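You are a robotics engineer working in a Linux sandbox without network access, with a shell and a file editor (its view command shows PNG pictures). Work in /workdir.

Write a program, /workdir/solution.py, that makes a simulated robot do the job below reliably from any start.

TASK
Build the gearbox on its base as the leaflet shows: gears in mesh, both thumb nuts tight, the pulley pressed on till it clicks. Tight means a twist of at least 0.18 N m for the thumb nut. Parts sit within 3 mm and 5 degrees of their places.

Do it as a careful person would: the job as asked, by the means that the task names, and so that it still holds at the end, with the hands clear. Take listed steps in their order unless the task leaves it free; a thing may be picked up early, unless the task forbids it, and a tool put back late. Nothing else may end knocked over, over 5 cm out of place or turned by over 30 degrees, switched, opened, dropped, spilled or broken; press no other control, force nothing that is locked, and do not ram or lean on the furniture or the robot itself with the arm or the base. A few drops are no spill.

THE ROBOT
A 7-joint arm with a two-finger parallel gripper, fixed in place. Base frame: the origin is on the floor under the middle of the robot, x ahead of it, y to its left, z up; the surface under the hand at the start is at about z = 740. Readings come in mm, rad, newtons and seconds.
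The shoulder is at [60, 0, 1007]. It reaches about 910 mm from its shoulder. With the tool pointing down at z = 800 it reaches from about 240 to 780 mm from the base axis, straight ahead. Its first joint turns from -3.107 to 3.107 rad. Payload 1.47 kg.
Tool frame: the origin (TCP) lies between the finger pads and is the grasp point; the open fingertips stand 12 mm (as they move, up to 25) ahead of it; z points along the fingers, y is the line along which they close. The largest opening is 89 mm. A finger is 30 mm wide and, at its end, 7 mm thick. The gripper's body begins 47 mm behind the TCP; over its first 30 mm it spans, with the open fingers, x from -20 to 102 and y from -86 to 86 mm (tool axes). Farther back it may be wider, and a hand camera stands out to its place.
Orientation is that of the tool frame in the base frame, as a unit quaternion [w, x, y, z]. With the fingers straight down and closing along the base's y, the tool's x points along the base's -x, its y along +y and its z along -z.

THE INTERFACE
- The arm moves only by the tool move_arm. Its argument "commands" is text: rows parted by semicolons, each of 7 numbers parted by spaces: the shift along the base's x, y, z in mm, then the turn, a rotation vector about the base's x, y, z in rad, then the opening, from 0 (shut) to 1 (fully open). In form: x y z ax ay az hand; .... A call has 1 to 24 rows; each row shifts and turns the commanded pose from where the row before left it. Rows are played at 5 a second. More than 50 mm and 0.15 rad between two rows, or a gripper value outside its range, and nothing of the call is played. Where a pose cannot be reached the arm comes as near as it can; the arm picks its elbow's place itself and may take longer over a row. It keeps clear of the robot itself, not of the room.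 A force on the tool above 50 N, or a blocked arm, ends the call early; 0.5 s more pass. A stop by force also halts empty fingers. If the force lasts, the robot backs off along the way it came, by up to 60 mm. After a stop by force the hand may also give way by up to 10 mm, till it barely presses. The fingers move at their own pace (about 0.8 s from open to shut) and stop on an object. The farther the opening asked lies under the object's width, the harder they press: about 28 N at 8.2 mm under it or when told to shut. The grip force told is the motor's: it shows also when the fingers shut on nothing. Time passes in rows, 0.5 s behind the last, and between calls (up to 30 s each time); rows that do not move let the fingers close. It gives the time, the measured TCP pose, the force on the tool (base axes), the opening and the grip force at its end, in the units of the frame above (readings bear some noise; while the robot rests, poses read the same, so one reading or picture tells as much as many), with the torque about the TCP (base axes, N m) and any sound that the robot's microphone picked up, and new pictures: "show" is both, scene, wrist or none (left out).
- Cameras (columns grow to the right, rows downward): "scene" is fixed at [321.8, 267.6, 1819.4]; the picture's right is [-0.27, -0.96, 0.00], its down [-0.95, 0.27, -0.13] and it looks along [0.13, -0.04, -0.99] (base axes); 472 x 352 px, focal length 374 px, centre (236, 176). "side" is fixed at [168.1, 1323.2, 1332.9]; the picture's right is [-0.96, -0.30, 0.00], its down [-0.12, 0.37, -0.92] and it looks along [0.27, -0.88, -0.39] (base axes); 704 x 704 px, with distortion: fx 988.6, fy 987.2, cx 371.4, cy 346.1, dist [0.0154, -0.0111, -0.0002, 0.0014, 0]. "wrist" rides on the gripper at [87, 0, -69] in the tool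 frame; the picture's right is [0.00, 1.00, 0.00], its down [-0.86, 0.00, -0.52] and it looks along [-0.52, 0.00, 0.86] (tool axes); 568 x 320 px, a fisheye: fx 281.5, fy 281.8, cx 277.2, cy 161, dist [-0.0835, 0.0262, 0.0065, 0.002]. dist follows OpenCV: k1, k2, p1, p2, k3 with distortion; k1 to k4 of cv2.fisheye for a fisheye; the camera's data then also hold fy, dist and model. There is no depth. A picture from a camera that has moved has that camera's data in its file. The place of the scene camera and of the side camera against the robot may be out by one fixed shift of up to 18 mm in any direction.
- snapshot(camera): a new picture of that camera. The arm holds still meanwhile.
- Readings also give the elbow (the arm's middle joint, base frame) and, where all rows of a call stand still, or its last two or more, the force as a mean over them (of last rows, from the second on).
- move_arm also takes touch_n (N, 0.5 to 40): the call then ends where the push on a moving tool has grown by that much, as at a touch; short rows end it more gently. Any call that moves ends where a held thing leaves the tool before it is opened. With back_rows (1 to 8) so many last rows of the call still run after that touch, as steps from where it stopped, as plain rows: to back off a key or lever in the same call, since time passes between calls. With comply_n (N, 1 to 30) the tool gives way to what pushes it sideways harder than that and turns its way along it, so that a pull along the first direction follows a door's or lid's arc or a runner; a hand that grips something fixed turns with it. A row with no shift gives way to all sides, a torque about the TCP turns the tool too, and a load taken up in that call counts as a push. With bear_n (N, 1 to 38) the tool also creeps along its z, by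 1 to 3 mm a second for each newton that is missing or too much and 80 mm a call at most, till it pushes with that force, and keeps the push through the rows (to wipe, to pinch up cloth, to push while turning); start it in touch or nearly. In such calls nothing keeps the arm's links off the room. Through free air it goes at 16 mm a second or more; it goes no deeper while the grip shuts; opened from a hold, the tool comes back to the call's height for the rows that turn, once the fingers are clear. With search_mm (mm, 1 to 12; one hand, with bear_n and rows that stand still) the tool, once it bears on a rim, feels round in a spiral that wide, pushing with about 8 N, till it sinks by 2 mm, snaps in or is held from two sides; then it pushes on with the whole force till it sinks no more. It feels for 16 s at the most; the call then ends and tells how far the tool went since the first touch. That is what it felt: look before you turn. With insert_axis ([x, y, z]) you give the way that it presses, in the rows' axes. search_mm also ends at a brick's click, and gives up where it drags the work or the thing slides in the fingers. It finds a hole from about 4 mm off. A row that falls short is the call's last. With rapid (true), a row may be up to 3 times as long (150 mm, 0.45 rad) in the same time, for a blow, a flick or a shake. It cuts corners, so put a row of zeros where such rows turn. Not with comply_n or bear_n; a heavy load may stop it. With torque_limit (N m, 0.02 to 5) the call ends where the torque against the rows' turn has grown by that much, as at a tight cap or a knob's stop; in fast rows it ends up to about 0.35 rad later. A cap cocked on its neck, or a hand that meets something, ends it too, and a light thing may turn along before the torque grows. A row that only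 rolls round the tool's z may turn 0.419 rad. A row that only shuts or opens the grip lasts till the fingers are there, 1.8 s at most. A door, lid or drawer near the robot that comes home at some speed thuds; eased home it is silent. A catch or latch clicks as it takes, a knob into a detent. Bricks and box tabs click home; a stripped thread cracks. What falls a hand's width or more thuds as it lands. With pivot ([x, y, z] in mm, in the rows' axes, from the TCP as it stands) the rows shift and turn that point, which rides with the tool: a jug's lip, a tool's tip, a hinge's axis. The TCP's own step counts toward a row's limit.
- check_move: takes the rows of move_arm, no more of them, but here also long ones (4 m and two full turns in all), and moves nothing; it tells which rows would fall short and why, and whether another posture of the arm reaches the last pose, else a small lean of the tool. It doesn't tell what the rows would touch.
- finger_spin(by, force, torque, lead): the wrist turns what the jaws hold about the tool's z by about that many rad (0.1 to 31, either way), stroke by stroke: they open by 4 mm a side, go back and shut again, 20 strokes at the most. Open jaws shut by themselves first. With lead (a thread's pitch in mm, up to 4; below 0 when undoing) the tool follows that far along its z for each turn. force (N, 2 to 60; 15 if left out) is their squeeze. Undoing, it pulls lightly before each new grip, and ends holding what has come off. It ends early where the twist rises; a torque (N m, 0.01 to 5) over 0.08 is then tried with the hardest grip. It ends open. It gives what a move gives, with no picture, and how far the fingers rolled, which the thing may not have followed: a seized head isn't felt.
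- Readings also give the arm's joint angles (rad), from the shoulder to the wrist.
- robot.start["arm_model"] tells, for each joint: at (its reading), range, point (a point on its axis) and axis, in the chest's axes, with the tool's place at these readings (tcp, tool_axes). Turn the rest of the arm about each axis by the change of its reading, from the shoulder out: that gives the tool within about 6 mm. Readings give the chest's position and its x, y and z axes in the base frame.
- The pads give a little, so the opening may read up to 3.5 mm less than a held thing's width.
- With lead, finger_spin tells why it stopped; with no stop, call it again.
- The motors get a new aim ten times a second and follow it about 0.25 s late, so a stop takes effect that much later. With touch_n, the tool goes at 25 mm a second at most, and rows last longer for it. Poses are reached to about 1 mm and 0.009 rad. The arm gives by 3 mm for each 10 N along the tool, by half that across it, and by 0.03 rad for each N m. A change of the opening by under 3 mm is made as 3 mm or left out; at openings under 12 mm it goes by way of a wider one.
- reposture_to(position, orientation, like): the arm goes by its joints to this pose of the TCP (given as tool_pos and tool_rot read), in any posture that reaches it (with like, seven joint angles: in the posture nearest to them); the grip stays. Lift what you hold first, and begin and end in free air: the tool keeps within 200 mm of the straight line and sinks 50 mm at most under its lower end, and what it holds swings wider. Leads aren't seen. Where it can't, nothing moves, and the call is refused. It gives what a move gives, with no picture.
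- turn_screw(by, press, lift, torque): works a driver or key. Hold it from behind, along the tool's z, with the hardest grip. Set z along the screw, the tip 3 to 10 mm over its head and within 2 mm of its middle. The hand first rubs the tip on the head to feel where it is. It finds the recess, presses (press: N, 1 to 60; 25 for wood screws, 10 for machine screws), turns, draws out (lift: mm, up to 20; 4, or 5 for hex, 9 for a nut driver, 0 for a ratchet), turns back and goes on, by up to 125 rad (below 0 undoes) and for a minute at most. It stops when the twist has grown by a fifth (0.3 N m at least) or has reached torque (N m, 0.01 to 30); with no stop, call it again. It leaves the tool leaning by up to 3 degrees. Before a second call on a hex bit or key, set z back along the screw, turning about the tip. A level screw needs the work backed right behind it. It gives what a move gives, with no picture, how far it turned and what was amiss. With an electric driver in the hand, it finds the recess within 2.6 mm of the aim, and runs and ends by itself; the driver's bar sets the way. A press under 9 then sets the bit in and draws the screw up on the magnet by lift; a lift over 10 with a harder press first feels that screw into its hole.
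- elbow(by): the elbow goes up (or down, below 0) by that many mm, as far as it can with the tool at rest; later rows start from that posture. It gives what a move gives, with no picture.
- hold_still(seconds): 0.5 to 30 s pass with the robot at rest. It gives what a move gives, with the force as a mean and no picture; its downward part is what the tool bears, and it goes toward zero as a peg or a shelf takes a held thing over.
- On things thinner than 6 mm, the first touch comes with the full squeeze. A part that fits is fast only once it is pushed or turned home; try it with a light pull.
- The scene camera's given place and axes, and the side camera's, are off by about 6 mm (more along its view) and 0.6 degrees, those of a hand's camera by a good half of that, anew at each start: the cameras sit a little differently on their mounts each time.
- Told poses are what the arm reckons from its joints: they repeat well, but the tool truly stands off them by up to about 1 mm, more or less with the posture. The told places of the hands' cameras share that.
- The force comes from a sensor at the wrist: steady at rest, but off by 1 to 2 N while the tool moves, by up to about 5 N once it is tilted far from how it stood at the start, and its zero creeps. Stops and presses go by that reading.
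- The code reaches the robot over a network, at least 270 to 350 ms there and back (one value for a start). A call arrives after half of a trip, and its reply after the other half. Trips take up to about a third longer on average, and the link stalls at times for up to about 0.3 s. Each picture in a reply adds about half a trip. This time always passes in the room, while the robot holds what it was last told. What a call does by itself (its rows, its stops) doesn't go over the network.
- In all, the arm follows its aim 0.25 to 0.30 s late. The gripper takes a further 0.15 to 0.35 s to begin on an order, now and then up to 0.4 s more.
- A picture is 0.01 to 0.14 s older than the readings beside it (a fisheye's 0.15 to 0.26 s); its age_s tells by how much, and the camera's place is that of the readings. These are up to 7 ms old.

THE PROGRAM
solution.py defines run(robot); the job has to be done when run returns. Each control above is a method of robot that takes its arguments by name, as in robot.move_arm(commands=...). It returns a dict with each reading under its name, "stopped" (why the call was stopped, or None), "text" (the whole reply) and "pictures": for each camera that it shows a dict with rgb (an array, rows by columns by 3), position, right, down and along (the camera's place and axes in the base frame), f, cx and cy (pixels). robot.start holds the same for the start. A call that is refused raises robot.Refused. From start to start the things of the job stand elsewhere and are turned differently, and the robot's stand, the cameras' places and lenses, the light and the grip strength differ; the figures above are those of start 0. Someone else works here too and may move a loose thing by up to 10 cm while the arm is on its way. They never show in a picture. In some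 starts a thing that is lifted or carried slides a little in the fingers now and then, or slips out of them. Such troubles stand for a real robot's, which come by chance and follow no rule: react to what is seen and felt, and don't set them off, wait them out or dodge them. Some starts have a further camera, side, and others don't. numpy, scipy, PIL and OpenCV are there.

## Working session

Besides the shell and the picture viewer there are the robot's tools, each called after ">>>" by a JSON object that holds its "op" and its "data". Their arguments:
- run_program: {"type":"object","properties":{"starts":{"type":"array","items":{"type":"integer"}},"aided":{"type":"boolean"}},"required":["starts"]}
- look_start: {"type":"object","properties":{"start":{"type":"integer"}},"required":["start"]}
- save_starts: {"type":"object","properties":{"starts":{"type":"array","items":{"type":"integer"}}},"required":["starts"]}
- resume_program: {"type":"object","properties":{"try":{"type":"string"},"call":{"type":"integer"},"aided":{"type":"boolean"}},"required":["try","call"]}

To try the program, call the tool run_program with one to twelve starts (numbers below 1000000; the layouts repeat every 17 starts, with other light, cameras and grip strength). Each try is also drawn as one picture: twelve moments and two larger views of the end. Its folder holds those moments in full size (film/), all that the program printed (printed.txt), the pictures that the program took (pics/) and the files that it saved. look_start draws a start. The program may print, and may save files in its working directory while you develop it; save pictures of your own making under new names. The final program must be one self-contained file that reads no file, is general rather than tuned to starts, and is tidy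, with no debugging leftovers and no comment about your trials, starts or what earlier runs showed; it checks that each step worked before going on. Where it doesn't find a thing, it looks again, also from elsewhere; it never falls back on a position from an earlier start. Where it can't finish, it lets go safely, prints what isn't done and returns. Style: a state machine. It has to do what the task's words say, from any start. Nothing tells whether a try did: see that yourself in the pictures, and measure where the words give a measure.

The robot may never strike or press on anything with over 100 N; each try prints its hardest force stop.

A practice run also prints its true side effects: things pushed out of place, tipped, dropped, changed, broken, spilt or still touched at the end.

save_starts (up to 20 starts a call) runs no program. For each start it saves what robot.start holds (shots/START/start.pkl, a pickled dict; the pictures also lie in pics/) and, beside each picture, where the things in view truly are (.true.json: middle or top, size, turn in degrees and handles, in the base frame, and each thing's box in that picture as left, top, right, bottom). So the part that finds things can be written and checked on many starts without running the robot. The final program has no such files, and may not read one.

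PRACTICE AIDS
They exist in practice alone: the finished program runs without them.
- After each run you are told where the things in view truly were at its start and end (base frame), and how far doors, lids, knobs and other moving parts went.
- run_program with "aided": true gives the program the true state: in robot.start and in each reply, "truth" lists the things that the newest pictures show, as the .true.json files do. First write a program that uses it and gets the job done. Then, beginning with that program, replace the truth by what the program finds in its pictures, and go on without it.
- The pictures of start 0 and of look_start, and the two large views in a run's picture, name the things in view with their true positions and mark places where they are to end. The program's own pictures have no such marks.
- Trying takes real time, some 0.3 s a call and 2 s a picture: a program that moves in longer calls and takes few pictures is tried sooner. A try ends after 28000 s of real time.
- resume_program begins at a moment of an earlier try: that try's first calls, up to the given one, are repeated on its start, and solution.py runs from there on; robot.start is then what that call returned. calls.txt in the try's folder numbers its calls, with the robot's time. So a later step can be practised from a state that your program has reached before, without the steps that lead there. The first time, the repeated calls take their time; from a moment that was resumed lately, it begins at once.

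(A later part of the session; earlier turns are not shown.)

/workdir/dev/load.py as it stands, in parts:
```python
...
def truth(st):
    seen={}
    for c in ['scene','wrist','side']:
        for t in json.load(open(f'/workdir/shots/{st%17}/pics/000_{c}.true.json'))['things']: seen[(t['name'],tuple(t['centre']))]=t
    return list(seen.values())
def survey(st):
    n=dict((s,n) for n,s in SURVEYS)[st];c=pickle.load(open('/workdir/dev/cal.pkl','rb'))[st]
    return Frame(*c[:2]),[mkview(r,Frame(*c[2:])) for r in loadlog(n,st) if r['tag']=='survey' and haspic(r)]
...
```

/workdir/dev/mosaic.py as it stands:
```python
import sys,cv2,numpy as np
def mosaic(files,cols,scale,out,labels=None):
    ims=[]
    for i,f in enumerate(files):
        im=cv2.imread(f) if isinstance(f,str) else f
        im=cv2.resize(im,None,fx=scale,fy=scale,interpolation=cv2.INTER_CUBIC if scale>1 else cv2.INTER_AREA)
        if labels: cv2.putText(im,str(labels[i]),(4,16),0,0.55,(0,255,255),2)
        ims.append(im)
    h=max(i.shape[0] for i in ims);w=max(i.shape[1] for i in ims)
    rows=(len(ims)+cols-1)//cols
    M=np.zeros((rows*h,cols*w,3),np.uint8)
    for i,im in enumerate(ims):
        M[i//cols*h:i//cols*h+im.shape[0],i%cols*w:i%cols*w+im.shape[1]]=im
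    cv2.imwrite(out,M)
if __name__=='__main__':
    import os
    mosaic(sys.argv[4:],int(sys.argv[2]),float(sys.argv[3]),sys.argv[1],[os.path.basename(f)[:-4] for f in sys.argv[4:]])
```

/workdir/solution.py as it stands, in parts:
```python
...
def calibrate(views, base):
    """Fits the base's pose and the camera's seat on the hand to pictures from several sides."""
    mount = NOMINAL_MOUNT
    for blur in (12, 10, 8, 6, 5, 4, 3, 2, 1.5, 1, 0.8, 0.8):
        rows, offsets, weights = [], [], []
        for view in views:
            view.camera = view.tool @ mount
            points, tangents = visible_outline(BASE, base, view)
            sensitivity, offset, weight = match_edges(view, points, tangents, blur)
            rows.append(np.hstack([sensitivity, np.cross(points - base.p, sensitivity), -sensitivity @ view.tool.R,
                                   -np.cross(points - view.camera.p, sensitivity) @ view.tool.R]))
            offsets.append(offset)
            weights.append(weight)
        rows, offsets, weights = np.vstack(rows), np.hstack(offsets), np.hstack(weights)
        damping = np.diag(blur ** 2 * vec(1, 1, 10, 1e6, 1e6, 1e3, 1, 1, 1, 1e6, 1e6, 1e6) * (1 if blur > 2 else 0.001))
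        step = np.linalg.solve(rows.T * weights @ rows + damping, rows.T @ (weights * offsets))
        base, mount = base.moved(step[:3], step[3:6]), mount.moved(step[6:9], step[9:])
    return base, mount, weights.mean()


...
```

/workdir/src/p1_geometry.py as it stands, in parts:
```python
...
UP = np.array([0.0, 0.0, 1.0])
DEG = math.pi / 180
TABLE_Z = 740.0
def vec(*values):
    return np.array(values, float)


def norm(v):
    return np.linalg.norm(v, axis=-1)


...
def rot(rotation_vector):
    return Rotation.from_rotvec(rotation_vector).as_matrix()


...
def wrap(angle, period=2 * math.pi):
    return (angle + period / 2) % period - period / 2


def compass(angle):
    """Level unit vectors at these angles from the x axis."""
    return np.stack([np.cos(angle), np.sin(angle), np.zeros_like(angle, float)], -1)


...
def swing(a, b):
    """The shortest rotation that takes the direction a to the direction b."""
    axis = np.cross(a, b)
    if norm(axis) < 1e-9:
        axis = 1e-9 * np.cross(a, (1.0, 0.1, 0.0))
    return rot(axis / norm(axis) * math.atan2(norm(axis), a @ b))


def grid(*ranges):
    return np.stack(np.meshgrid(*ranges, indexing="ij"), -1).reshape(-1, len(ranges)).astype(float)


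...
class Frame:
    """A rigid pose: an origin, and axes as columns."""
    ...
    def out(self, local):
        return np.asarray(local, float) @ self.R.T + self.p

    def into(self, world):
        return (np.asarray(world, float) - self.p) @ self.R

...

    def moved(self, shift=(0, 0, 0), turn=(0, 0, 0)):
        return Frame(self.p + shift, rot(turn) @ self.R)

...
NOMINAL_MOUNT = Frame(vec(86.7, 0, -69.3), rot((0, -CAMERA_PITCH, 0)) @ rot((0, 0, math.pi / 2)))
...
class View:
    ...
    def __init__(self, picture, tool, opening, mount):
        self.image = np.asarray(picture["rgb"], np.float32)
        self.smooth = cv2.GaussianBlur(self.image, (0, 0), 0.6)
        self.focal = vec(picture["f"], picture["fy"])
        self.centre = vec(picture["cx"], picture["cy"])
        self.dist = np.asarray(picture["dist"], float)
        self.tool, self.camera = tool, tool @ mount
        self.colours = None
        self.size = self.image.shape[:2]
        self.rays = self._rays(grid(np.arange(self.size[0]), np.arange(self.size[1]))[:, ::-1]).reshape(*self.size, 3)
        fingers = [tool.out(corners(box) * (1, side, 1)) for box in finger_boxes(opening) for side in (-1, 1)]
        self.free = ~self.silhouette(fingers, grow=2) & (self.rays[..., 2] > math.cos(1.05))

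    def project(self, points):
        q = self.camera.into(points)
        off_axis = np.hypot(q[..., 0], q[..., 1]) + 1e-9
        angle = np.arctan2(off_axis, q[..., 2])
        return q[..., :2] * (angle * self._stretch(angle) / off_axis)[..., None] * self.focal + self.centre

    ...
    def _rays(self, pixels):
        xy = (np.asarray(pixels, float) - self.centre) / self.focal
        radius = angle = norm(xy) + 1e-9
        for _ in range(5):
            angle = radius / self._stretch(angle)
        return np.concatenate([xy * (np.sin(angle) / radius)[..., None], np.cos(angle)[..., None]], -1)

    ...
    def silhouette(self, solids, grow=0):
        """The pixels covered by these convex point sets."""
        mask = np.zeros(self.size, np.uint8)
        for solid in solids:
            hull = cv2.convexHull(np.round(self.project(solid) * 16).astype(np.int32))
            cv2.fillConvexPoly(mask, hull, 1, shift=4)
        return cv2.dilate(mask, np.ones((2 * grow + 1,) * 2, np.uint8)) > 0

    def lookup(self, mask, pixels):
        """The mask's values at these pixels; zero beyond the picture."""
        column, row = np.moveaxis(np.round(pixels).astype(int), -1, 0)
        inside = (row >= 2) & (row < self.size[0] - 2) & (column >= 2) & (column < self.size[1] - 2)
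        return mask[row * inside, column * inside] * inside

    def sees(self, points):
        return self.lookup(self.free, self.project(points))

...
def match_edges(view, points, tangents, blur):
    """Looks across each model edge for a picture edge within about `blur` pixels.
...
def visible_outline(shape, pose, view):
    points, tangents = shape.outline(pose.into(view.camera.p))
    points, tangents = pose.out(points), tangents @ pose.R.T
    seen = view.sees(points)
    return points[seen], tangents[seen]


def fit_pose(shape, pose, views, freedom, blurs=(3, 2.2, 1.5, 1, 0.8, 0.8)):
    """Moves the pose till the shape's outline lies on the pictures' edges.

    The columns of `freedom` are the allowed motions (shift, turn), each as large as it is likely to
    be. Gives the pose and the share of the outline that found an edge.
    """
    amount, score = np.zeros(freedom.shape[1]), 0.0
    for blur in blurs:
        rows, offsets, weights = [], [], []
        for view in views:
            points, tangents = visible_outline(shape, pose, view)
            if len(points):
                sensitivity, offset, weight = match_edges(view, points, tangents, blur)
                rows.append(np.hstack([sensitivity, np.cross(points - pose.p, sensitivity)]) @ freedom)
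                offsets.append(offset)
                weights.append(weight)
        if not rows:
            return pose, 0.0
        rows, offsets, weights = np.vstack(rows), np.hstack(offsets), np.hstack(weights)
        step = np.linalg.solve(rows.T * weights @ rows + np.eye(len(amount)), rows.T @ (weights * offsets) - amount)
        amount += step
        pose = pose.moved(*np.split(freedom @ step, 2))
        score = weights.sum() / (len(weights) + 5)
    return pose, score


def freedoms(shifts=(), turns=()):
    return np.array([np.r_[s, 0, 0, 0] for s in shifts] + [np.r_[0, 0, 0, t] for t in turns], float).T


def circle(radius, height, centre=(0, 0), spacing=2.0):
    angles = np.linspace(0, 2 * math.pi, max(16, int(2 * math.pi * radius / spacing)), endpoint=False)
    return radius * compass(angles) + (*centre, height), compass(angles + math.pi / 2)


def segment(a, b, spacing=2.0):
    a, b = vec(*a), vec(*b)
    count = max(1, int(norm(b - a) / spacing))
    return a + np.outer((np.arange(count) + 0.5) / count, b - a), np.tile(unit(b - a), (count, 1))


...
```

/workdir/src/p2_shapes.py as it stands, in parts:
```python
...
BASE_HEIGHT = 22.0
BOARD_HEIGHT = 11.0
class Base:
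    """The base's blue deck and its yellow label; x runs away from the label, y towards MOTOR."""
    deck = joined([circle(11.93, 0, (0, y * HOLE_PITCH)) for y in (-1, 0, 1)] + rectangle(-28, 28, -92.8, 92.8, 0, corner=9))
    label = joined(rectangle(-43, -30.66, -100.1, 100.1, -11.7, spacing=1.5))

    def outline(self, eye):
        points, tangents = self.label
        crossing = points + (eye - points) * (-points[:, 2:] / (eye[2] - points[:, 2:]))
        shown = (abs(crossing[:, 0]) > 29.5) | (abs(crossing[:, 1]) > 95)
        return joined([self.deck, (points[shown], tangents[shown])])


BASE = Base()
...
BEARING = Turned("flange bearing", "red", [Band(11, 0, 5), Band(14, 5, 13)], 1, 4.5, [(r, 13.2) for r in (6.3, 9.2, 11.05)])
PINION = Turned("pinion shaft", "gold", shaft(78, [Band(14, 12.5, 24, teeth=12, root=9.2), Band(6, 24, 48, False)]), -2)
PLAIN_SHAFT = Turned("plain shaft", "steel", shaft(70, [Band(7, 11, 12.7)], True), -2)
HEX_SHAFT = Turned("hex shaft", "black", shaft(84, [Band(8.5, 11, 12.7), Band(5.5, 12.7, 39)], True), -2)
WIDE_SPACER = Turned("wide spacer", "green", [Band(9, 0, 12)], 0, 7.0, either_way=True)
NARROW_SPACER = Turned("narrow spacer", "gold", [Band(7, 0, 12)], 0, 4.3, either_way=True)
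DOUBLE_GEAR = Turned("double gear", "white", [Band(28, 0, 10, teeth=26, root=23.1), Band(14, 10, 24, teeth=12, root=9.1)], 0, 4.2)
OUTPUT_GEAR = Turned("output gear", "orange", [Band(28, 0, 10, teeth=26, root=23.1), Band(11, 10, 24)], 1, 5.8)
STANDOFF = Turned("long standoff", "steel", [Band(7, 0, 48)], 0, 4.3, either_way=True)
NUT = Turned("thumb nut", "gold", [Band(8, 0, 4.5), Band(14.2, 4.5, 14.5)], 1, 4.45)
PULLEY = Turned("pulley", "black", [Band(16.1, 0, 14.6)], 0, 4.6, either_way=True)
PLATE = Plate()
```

View /workdir/view/a.png

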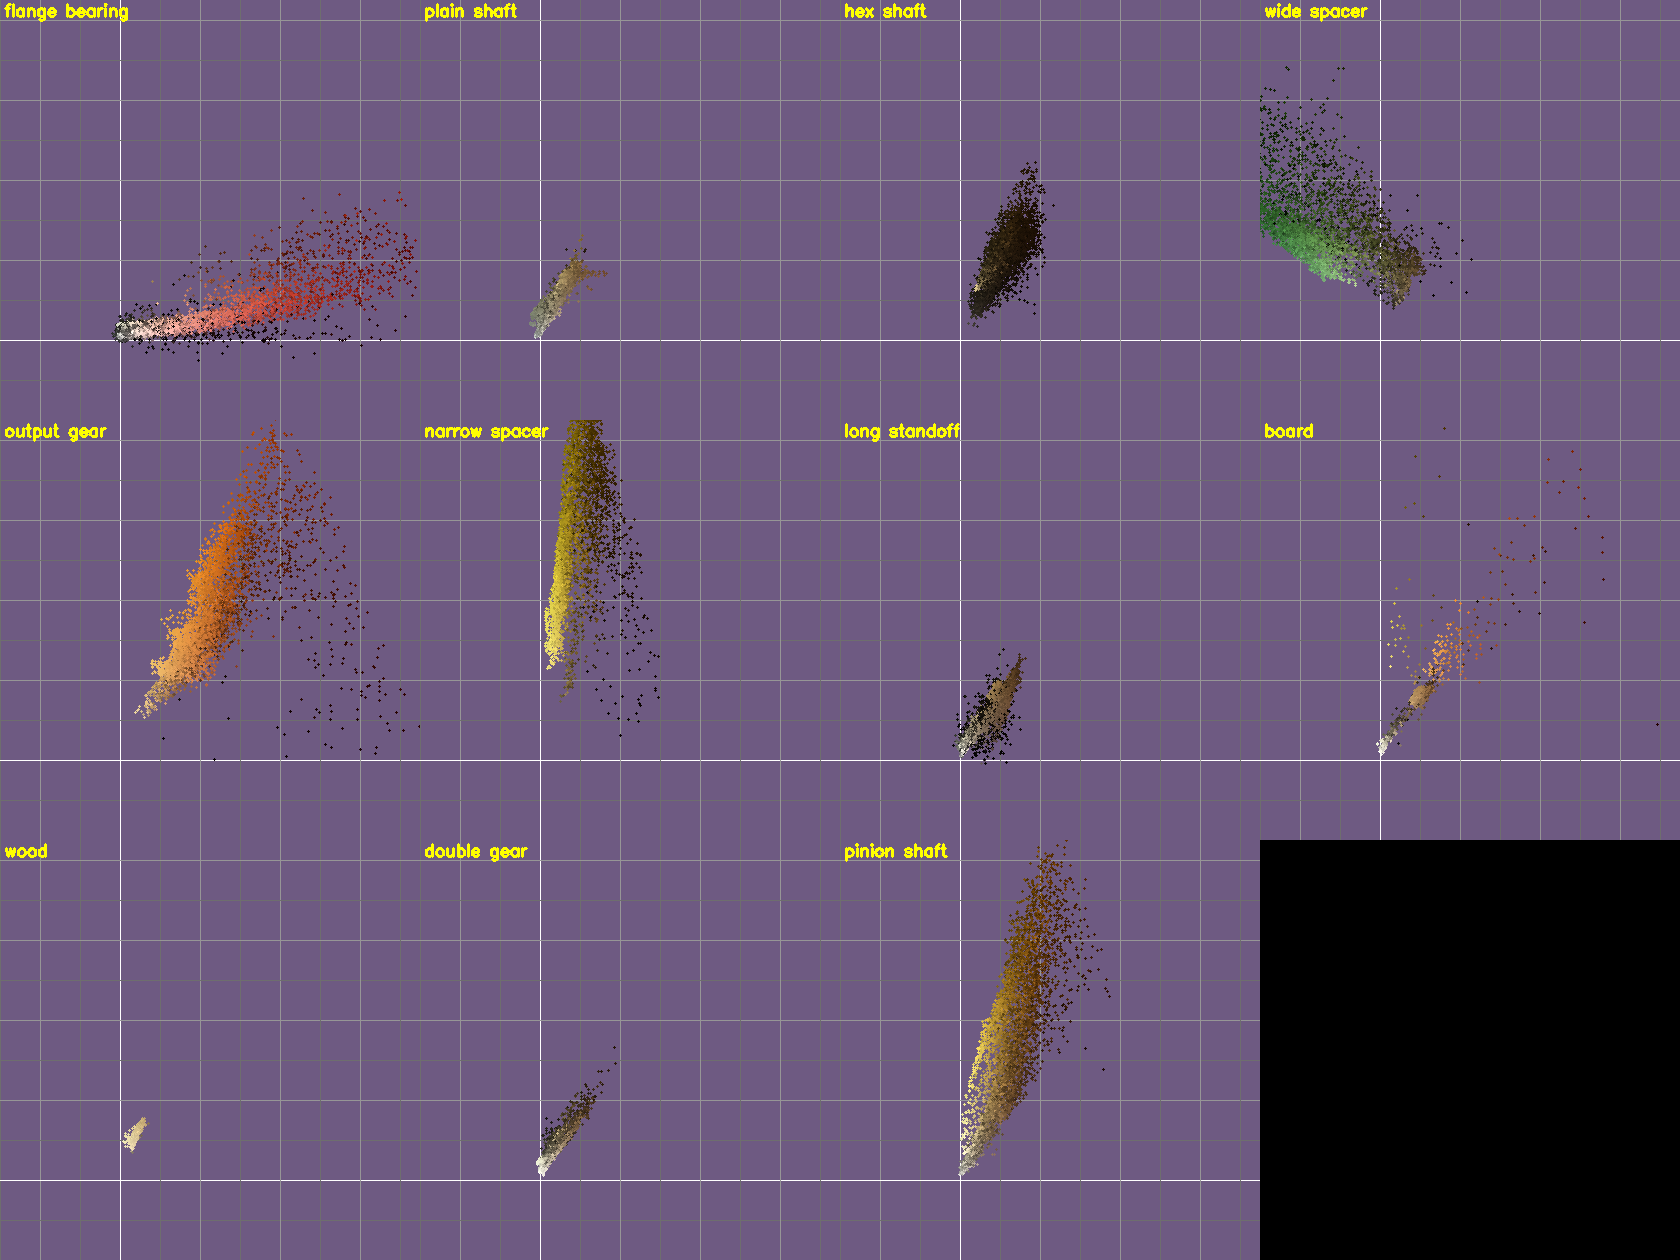

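View /workdir/view/b.png

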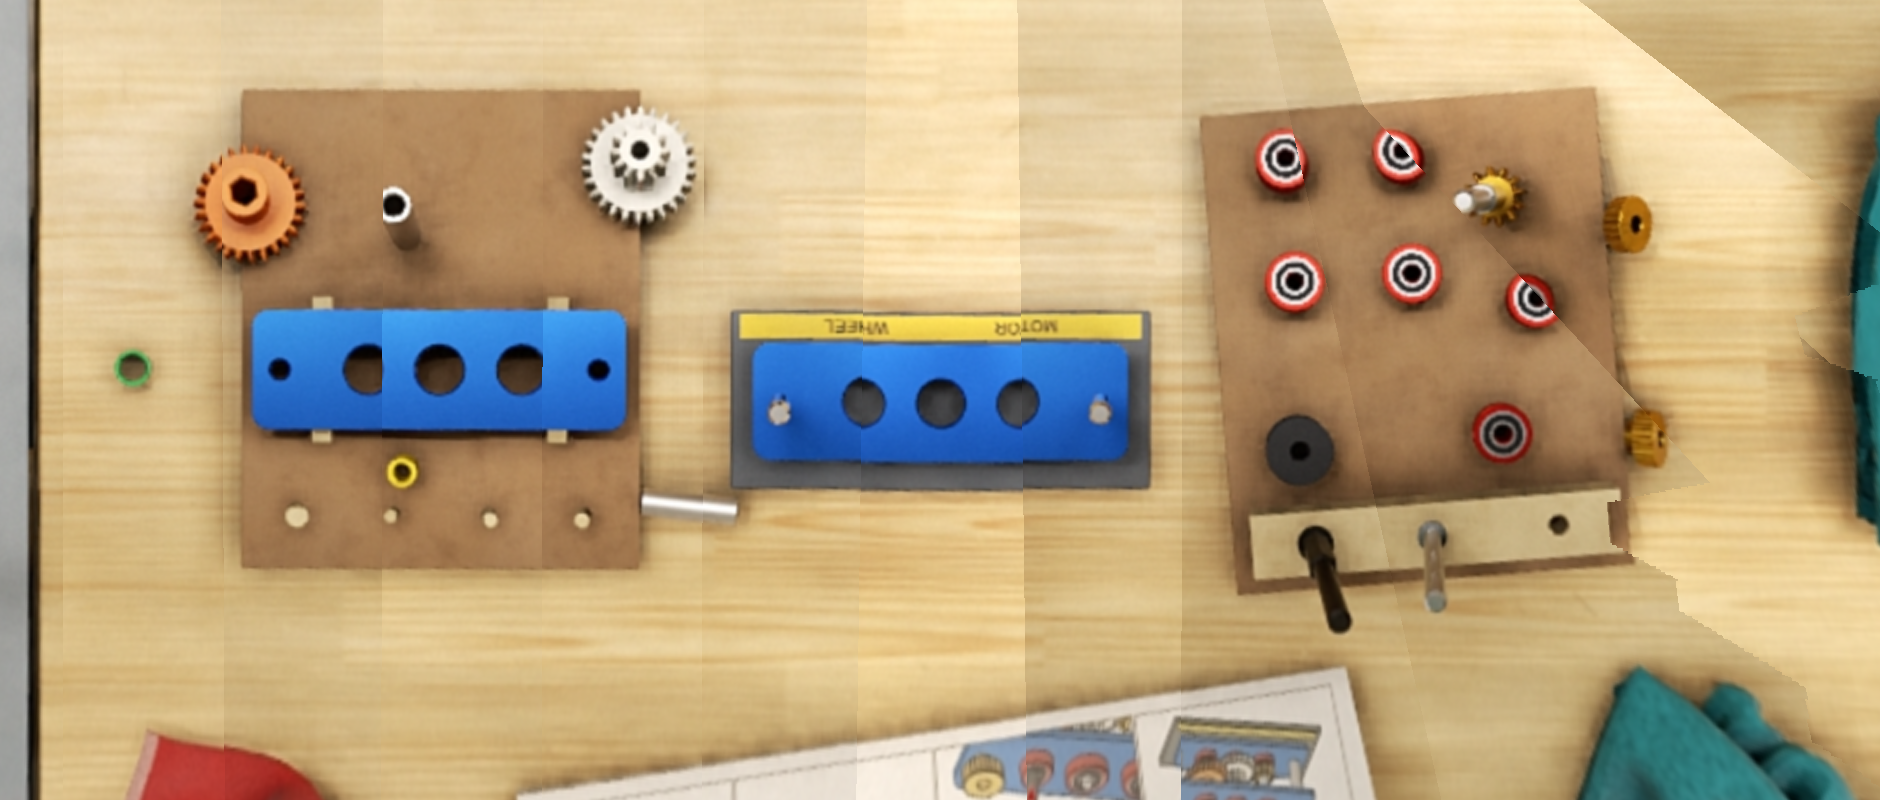

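```bash
cd /workdir
cat > src/p3_vision.py <<'E'

# ---------------------------------------------------------------- colours and maps

WOOD = vec(220, 200, 150)


def wood_colour(views):
    """How the bench looks to this camera in this light."""
    pixels = np.vstack([v.smooth[v.free][::7] for v in views]) + 6
    red, blue = np.log(pixels[:, 0] / pixels[:, 1]), np.log(pixels[:, 2] / pixels[:, 1])
    woody = (abs(red - 0.08) < 0.11) & (abs(blue + 0.27) < 0.15) & (pixels[:, 1] > np.median(pixels[:, 1]))
    return np.median(pixels[woody], 0) - 6 if woody.any() else WOOD


def filled(mask, bridge=3, largest=math.inf):
    """The mask without specks, and with its holes up to `largest` pixels filled."""
    mask = cv2.medianBlur(mask.astype(np.uint8), 3)
    mask = cv2.morphologyEx(mask, cv2.MORPH_CLOSE, cv2.getStructuringElement(cv2.MORPH_ELLIPSE, (bridge, bridge)))
    contours, tree = cv2.findContours(mask, cv2.RETR_CCOMP, cv2.CHAIN_APPROX_SIMPLE)
    for i, contour in enumerate(contours):
        if tree[0, i, 3] >= 0 and cv2.contourArea(contour) < largest:
            cv2.drawContours(mask, contours, i, 1, cv2.FILLED)
    return mask > 0


def name_colours(view, wood):
    """Gives the view one mask for each colour of the kit."""
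    r, g, b = np.moveaxis(view.smooth * (WOOD / wood).astype(np.float32) + 6, -1, 0)
    warm, yellow, value = np.log(r / g), np.log(g / b), np.maximum(np.maximum(r, g), b)
    bench = (abs(warm - 0.10) < 0.07) & (abs(yellow - 0.32) < 0.13)
    board = (abs(warm - 0.26) < 0.09) & (abs(yellow - 0.08 - 1.3 * warm) < 0.1)
    level = np.r_[value[bench & view.free & (value > 70)], 1.45 * value[board & view.free & (value > 70)], 220]
    value = value / np.median(level)
    neutral = (abs(warm) < 0.065) & (abs(yellow - 0.03) < 0.13)
    masks = {
        "red": (warm > 0.22) & (warm > 1.5 * yellow + 0.06) & (value > 0.12),
        "orange": (warm > 0.35) & (yellow > 0.75 * warm) & (yellow < 2.7 * warm) & (value > np.where(warm > 0.7, 0.3, 0.6)),
        "gold": ((yellow > 2.1 * warm + 0.3) | ((yellow > 1) & (yellow > 2 * warm))) & (warm > -0.1) & (warm < 0.75) & (value > 0.25),
        "green": (warm < -0.12) & (yellow > 0.25) & (value > 0.1),
        "blue": (warm < -0.25) & (yellow < -0.12) & (value > 0.15),
        "white": neutral & (value > 0.55),
        "steel": neutral & (value > 0.3),
        "black": ((value < 0.3) & (abs(warm - 0.2) < 0.35)) | (neutral & (value < 0.6)),
    }
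    view.colours = {name: filled(mask & view.free, 5, 4000) for name, mask in masks.items()}
    view.colours.update(bench=bench & (value > 0.35), board=board & (value > 0.3))
    return view


class Map:
    """A level grid of square cells around a centre."""

    def __init__(self, centre, half_x, half_y, cell):
        self.cell, self.corner = cell, vec(centre[0] - half_x, centre[1] - half_y)
        xs, ys = np.arange(0, 2 * half_x + 1, cell), np.arange(0, 2 * half_y + 1, cell)
        self.shape, self.xy = (len(xs), len(ys)), grid(xs, ys) + self.corner

    def at(self, z):
        return np.c_[self.xy, np.broadcast_to(z, len(self.xy))]

    def paint(self, views, colours, z):
        """The cells that any view shows in one of these colours, were they at height z."""
        hits = np.zeros(len(self.xy), bool)
        for view in views:
            hits |= view.lookup(view.free & np.any([view.colours[c] for c in colours], 0), view.project(self.at(z)))
        return hits.reshape(self.shape)

    def read(self, layer, points):
        index = np.clip(np.round((points[..., :2] - self.corner) / self.cell).astype(int), 0, np.array(self.shape) - 1)
        return layer[index[..., 0], index[..., 1]]

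    def rectangles(self, mask, z, size, slack):
        """Poses of the patches of the mask that measure about `size` along their x and y."""
        mask = cv2.morphologyEx(filled(mask).astype(np.uint8), cv2.MORPH_OPEN, np.ones((5, 5), np.uint8))
        for contour in cv2.findContours(mask, cv2.RETR_EXTERNAL, cv2.CHAIN_APPROX_SIMPLE)[0]:
            centre, sides, angle = cv2.minAreaRect((contour[:, 0, ::-1] * self.cell + self.corner).astype(np.float32))
            for quarter, measured in enumerate((sides, sides[::-1])):
                if np.all(abs(np.subtract(measured, size)) < slack):
                    yield Frame(vec(*centre, z), rot(UP * wrap((angle + 90 * quarter) * DEG, math.pi)))


# ---------------------------------------------------------------- finding the base and calibrating

X, Y = vec(1, 0, 0), vec(0, 1, 0)
SLIDING = freedoms([5 * X, 5 * Y], [0.1 * UP])
LEVEL = freedoms([5 * X, 5 * Y, 5 * UP], [0.1 * UP])
SHIFTING = freedoms([5 * X, 5 * Y, 5 * UP])
TUMBLING = freedoms([5 * X, 5 * Y, 5 * UP], [0.5 * X, 0.5 * Y, 0.5 * UP])


def find_base(view):
    """The rough pose of the blue deck that has a yellow label beside it."""
    area, z = Map(view.camera.p, 350, 600, 2.0), TABLE_Z + BASE_HEIGHT
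    for deck in area.rectangles(area.paint([view], ["blue"], z), z, (58, 188), 20):
        for pose in (deck, deck.moved(turn=UP * math.pi)):
            labels = [pose.out(segment((x, -90, -11.7), (x, 90, -11.7))[0]) for x in (-41, -37, -33)]
            if max(view.lookup(view.colours["gold"], view.project(label)).mean() for label in labels) > 0.4:
                return pose
    return None


def calibrate(views, base):
    """Fits the base's pose and the camera's seat on the hand to pictures from several sides."""
    mount = NOMINAL_MOUNT
    for blur in (14, 12, 10, 8, 6, 5, 4, 3, 2, 1.5, 1, 0.8, 0.8):
        rows, offsets, weights = [], [], []
        for view in views:
            view.camera = view.tool @ mount
            points, tangents = visible_outline(BASE, base, view)
            if len(points):
                sensitivity, offset, weight = match_edges(view, points, tangents, blur)
                rows.append(np.hstack([sensitivity, np.cross(points - base.p, sensitivity), -sensitivity @ view.tool.R,
                                       -np.cross(points - view.camera.p, sensitivity) @ view.tool.R]))
                offsets.append(offset)
                weights.append(weight)
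        rows, offsets, weights = np.vstack(rows), np.hstack(offsets), np.hstack(weights)
        damping = np.diag(vec(1, 1, 10, 1e6, 1e6, 1e3, 1, 1, 1, 1e6, 1e6, 1e6) * (blur ** 2 if blur > 2 else 0.001))
        step = np.linalg.solve(rows.T * weights @ rows + damping, rows.T @ (weights * offsets))
        base, mount = base.moved(step[:3], step[3:6]), mount.moved(step[6:9], step[9:])
    return base, mount, weights.mean()


# ---------------------------------------------------------------- finding loose parts

@dataclass(eq=False)
class Part:
    kind: object
    pose: Frame
    score: float = 1.0

    @property
    def centre(self):
        return self.pose.out(self.kind.middle)

    @property
    def skin(self):
        return self.pose.out(self.kind.skin)

    def contains(self, point, margin):
        x, y, z = self.pose.into(point)
        if self.kind is PLATE:
            return abs(x) < 28 + margin and abs(y) < 93 + margin and abs(z - 3) < 3 + margin
        return any(math.hypot(x, y) < b.radius + margin and b.low - margin < z < b.high + margin for b in self.kind.bands)


def best_views(views, point, count=4):
    return sorted((v for v in views if v.sees(point)), key=lambda v: norm(v.camera.p - point))[:count]


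def colour_spots(views, colour, area, size):
    """Places where all views agree on a patch of this colour about `size` across, clearest first."""
    levels = TABLE_Z + np.arange(4, 108, 4)
    total, count = np.zeros((2, len(levels), len(area.xy)), np.float32)
    for view in views:
        height = view.camera.p[2] - TABLE_Z
        sigma = 0.3 * size * view.focal[0] / height
        patch = cv2.GaussianBlur(view.colours[colour].astype(np.float32), (0, 0), sigma)
        patch = np.sqrt(np.maximum(patch - 0.6 * cv2.GaussianBlur(patch, (0, 0), 3 * sigma), 0))
        near = np.flatnonzero(norm(area.xy - view.camera.p[:2]) < 1.15 * height + 30)
        pixels = view.project(np.dstack([np.tile(area.xy[near], (len(levels), 1, 1)), np.tile(levels[:, None], len(near))]))
        vote = view.lookup(np.where(view.free, patch + 1, 0), pixels)
        total[:, near] += np.maximum(vote - 1, 0)
        count[:, near] += vote > 0
    agreed = total / (np.maximum(count, 2) + 0.3)
    strength = agreed.max(0).reshape(area.shape)
    window = np.ones((2 * int(size / 2 / area.cell) + 1,) * 2, np.uint8)
    peaks = np.flatnonzero((strength >= cv2.dilate(strength, window)) & (strength > 0.3))
    return [vec(*area.xy[i], levels[agreed[:, i].argmax()]) for i in sorted(peaks, key=lambda i: -strength.flat[i])]


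def colour_match(kind, pose, views):
    """How well the part's colour fills its silhouette without spilling over it, from 0 to 1."""
    inside = area = spilt = 0
    for view in views:
        body = view.silhouette([pose.out(s) for s, band in zip(kind.solids, kind.bands) if band.painted])
        halo = cv2.dilate(body.astype(np.uint8), np.ones((11, 11), np.uint8)) > cv2.dilate(body.astype(np.uint8), np.ones((3, 3), np.uint8))
        inside += np.count_nonzero(body & view.colours[kind.colour])
        spilt += np.count_nonzero(halo & view.colours[kind.colour])
        area += np.count_nonzero(body & view.free)
    mirrors_bench = kind.colour == "steel" and abs(pose.axis[2]) > 0.7
    return min(1.0, inside / ((0.2 if mirrors_bench else 0.85) * area + spilt + 1))


def fit_part(kind, pose, views, freedom, blurs=(3, 2.2, 1.5, 1, 0.8, 0.8)):
    """The part fitted from a first guess, scored by its edges and its colour."""
    pose, edges = fit_pose(kind, pose, views, freedom, blurs)
    if kind.either_way and pose.axis[2] < 0:
        pose = pose @ Frame(UP * kind.height, rot(Y * math.pi))
    part = Part(kind, pose, edges * (0.3 + 0.7 * colour_match(kind, pose, views)))
    if part.skin[:, 2].min() < TABLE_Z - 3:
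        part.score /= 2
    return part


def best_of(parts):
    return max(parts, key=lambda part: part.score, default=None)


def fit_upright(kind, spot, views):
    """The best fit of a part that stands on the bench or on a board and has its colour at the spot."""
    feet = [z for z in (TABLE_Z, TABLE_Z + BOARD_HEIGHT) if z - 8 < spot[2] < z + kind.height + 12]
    guesses = [fit_pose(kind, Frame(vec(*spot[:2], z)), views, SLIDING[:, :2], (4, 3, 2))[0] for z in feet]
    return best_of(fit_part(kind, guess, views, SHIFTING, (1.5, 1, 0.8, 0.8)) for guess in guesses)


def fit_any_way(kind, spot, views):
    """The best fit of a part that may lean, lie or stand on its head around the spot."""
    slender = kind.height > 3 * kind.radius
    tilts, turns = ((70, 90, 110), 24) if slender else ((25, 55, 90, 125), 8)
    axes = [UP, -UP] + [math.sin(t * DEG) * compass(a) + math.cos(t * DEG) * UP for t in tilts for a in np.arange(turns) * 2 * math.pi / turns]
    rough = []
    for axis in axes:
        if axis[2] > -0.01 or not kind.either_way:
            turned = swing(UP, axis)
            for slide in (-20, -10, 0, 10, 20) if slender and kind is not PINION else (0,):
                rough.append(Frame(spot - turned @ kind.heart + slide * axis, turned))
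    if len(rough) > 80:
        rough = sorted(rough, key=lambda pose: -colour_match(kind, pose, views[:2]))[:30]
    fits = sorted((fit_part(kind, pose, views[:3], TUMBLING, (4, 3, 2.2, 1.5)) for pose in rough), key=lambda part: -part.score)
    return best_of(fit_part(kind, part.pose, views, TUMBLING, (3, 2.2, 2.2, 1.5, 1.5, 1, 0.8, 0.8)) for part in fits[:5])

E
python3 - <<'E'
s=open('/workdir/src/p1_geometry.py').read()
s=s.replace("""        rows, offsets, weights = [], [], []
        for view in views:
            points, tangents = visible_outline(shape, pose, view)""","""        rows, offsets, weights = [], [], []
        pivot = pose.out(shape.middle)
        for view in views:
            points, tangents = visible_outline(shape, pose, view)""")
s=s.replace("np.cross(points - pose.p, sensitivity)]) @ freedom","np.cross(points - pivot, sensitivity)]) @ freedom")
s=s.replace("pose = pose.moved(*np.split(freedom @ step, 2))","pose = pose.moved(*np.split(freedom @ step, 2), pivot)")
s=s.replace("""    def moved(self, shift=(0, 0, 0), turn=(0, 0, 0)):
        return Frame(self.p + shift, rot(turn) @ self.R)""","""    def moved(self, shift=(0, 0, 0), turn=(0, 0, 0), pivot=None):
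        turned, pivot = rot(turn), self.p if pivot is None else pivot
        return Frame(pivot + turned @ (self.p - pivot) + shift, turned @ self.R)""")
s=s.replace("""        self.rays = self._rays(grid(np.arange(self.size[0]), np.arange(self.size[1]))[:, ::-1]).reshape(*self.size, 3)
""","")
s=s.replace("""        self.free = ~self.silhouette(fingers, grow=2) & (self.rays[..., 2] > math.cos(1.05))""","""        lens = self.camera.out(circle(170, 100, spacing=20)[0])
        self.free = self.silhouette([lens]) & ~self.silhouette(fingers, grow=2)""")
s=s.replace("        return cv2.dilate(mask, np.ones((2 * grow + 1,) * 2, np.uint8)) > 0","        return (cv2.dilate(mask, np.ones((2 * grow + 1,) * 2, np.uint8)) if grow else mask) > 0")
open('/workdir/src/p1_geometry.py','w').write(s)
s=open('/workdir/src/p2_shapes.py').read()
s=s.replace('''y towards MOTOR."""\n''','''y towards MOTOR."""\n    middle = vec(0, 0, 0)\n''')
open('/workdir/src/p2_shapes.py','w').write(s)
E
cd dev; cat > det0.py <<'E'
from load import *
from multiprocessing import Pool
def job(st):
    cv2.setNumThreads(1)
    b,V=survey(st);w=wood_colour(V);t=time.time();o=[]
    for v in V: name_colours(v,w)
    M=Map(b.p+(-20,0,0),260,520,2.)
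    o.append(f'== {st} boards '+str([((r.p-b.p)[:2].round(1).tolist(),round(r.yaw/DEG,1)) for r in M.rectangles(M.paint(V,['board'],751),751,(242,202),15)])+' blue '+str([((r.p)[:2].round(1).tolist()) for r in M.rectangles(M.paint(V,['blue'],765),765,(60,190),20)]))
    A=Map(b.p+(-35,0,0),195,450,3.);T=truth(st);spots={}
    for k,size in [(BEARING,26),(PINION,20),(NUT,20),(NARROW_SPACER,20),(WIDE_SPACER,18),(DOUBLE_GEAR,50),(OUTPUT_GEAR,50),(PULLEY,28),(HEX_SHAFT,12),(STANDOFF,12),(PLAIN_SHAFT,12)]:
        if (k.colour,size) not in spots: spots[k.colour,size]=colour_spots(V,k.colour,A,size)
        res=[]
        for s in spots[k.colour,size][:40]:
            vs=best_views(V,s)
            p=fit_upright(k,s,vs) if vs else None
            if p:
                m=[x for x in T if x['name']==k.name and norm(p.centre-x['centre'])<12]
                res.append((p.score,'%.2f'%p.score+(f"[{norm(p.centre-m[0]['centre']):.1f}"+(f" T{m[0]['tilt']}" if m[0]['tilt'] else '')+']' if m else '')))
        o.append(f' {k.name} {len(spots[k.colour,size])}: '+' '.join(r[1] for r in sorted(res)[::-1][:8 if k is BEARING else 4]))
    return '\n'.join([o[0],' |'.join(o[1:])])+' t=%.0f'%(time.time()-t)
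if __name__=='__main__':
    for r in Pool(2).map(job,[17,3,5,10,11,33]): print(r)
E
export OMP_NUM_THREADS=1 OPENBLAS_NUM_THREADS=1; python3 det0.py
```

```text
== 17 boards [] blue [[584.4, 167.9], [570.4, -79.1]]
 flange bearing 12: 0.85[0.8] 0.85[1.4] 0.83[0.7] 0.80[0.9] 0.80[1.0] | pinion shaft 23: 0.35[1.2] 0.27 0.23 0.19 | thumb nut 23: 0.72 0.61 0.26 0.18 | narrow spacer 23: 0.85[0.6] 0.36 0.27 0.26 | wide spacer 3: 0.70[1.8] | double gear 10: 0.28[2.1 T21] 0.16 0.02 | output gear 1: 0.67[1.3] | pulley 61: 0.84 0.24 0.22 0.19 | hex shaft 142: 0.59[0.8] 0.26 0.24 0.21 | long standoff 128: 0.33 0.29 0.28 0.28 | plain shaft 128: 0.38 0.29 0.27 0.27 t=18
== 3 boards [] blue [[635.0, 119.5], [621.0, -130.5]]
 flange bearing 15: 0.69[0.6] 0.68[2.4] 0.54[1.7] 0.53[1.6] 0.21[5.7 T36] 0.08 | pinion shaft 24: 0.37[1.0] 0.18 0.15 0.15 | thumb nut 24: 0.59 0.19 0.17 0.13 | narrow spacer 24: 0.76[0.7] 0.28 0.22 0.21 | wide spacer 1: 0.57[0.6] | double gear 27: 0.62[0.6] 0.16 0.05 | output gear 1: 0.71[1.3] | pulley 66: 0.65 0.22 0.17 0.16 | hex shaft 183: 0.46[0.8] 0.27 0.19 0.17 | long standoff 219: 0.62[1.0] 0.60[0.6] 0.38 0.37 | plain shaft 219: 0.51 0.39 0.39 0.33 t=15
== 5 boards [] blue [[584.7, 118.8], [569.7, -130.2]]
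 flange bearing 14: 0.80[1.1] 0.79[1.7] 0.77[1.5] 0.51 0.37[4.9] | pinion shaft 21: 0.36[3.7] 0.15 0.14 0.14 | thumb nut 21: 0.33 0.28 0.14 0.14 | narrow spacer 21: 0.81[0.5] 0.33 0.33 0.27 | wide spacer 2: 0.66[0.7] | double gear 13: 0.67[1.3] 0.25 0.16 0.16 | output gear 1: 0.66[0.9] | pulley 54: 0.78 0.22 0.21 0.20 | hex shaft 142: 0.57[0.9] 0.22 0.21 0.20 | long standoff 150: 0.85[0.7] 0.39 0.39 0.35 | plain shaft 150: 0.42 0.41 0.38 0.37 t=15
== 10 boards [] blue [[585.2, 19.4], [571.2, -229.6]]
 flange bearing 17: 0.76[0.9] 0.61[0.6] 0.57 0.43[2.6] 0.29[6.7 T59] 0.26[4.8 T38] | pinion shaft 23: 0.33[1.5] 0.16 0.15 0.15 | thumb nut 23: 0.68 0.43 0.19 0.10 | narrow spacer 23: 0.74[0.4] 0.24 0.23 0.21 | wide spacer 3: 0.32[6.4 T90] | double gear 12: 0.61[1.4] 0.14 | output gear 1: 0.61[0.8] | pulley 50: 0.73 0.15 0.15 0.13 | hex shaft 162: 0.51[0.8] 0.20 0.14 0.13 | long standoff 147: 0.81[0.8] 0.64[1.1] 0.34 0.30 | plain shaft 147: 0.41 0.35 0.35 0.31 t=14
== 11 boards [] blue [[584.9, 18.6], [549.6, -226.6]]
 flange bearing 19: 0.81[0.6] 0.78[0.6] 0.71[0.7] 0.57[11.3] 0.11 0.09 | pinion shaft 24: 0.22 0.19 0.18 0.18 | thumb nut 24: 0.67 0.38 0.14 0.13 | narrow spacer 24: 0.80[0.3] 0.33 0.28 0.26 | wide spacer 3: 0.74[1.6] | double gear 26: 0.69[0.6] 0.11 0.10 0.05 | output gear 1: 0.38[2.7 T13] | pulley 61: 0.80 0.22 0.17 0.16 | hex shaft 166: 0.56[0.5] 0.29 0.20 0.19 | long standoff 233: 0.72[0.8] 0.61[1.0] 0.38 0.34 | plain shaft 233: 0.42 0.41 0.41 0.32 t=13
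== 33 boards [] blue [[484.8, -30.9], [470.8, -280.9]]
 flange bearing 17: 0.87[0.7] 0.78[0.6] 0.74[1.2] 0.56[2.6] 0.54[2.8] 0.36 0.13 0.11 | pinion shaft 23: 0.30[1.0] 0.21 0.17 0.16 | thumb nut 23: 0.67 0.50 0.20 0.14 | narrow spacer 23: 0.78[0.4] 0.34 0.25 0.24 | wide spacer 4: 0.47[3.7 T90] | double gear 24: 0.20 0.20 0.12 0.12 | output gear 1: 0.61[0.3] | pulley 58: 0.81 0.24 0.21 0.19 | hex shaft 165: 0.56[0.6] 0.36 0.22 0.22 | long standoff 278: 0.41 0.34 0.30 0.30 | plain shaft 278: 0.57 0.37 0.35 0.32 t=14
```

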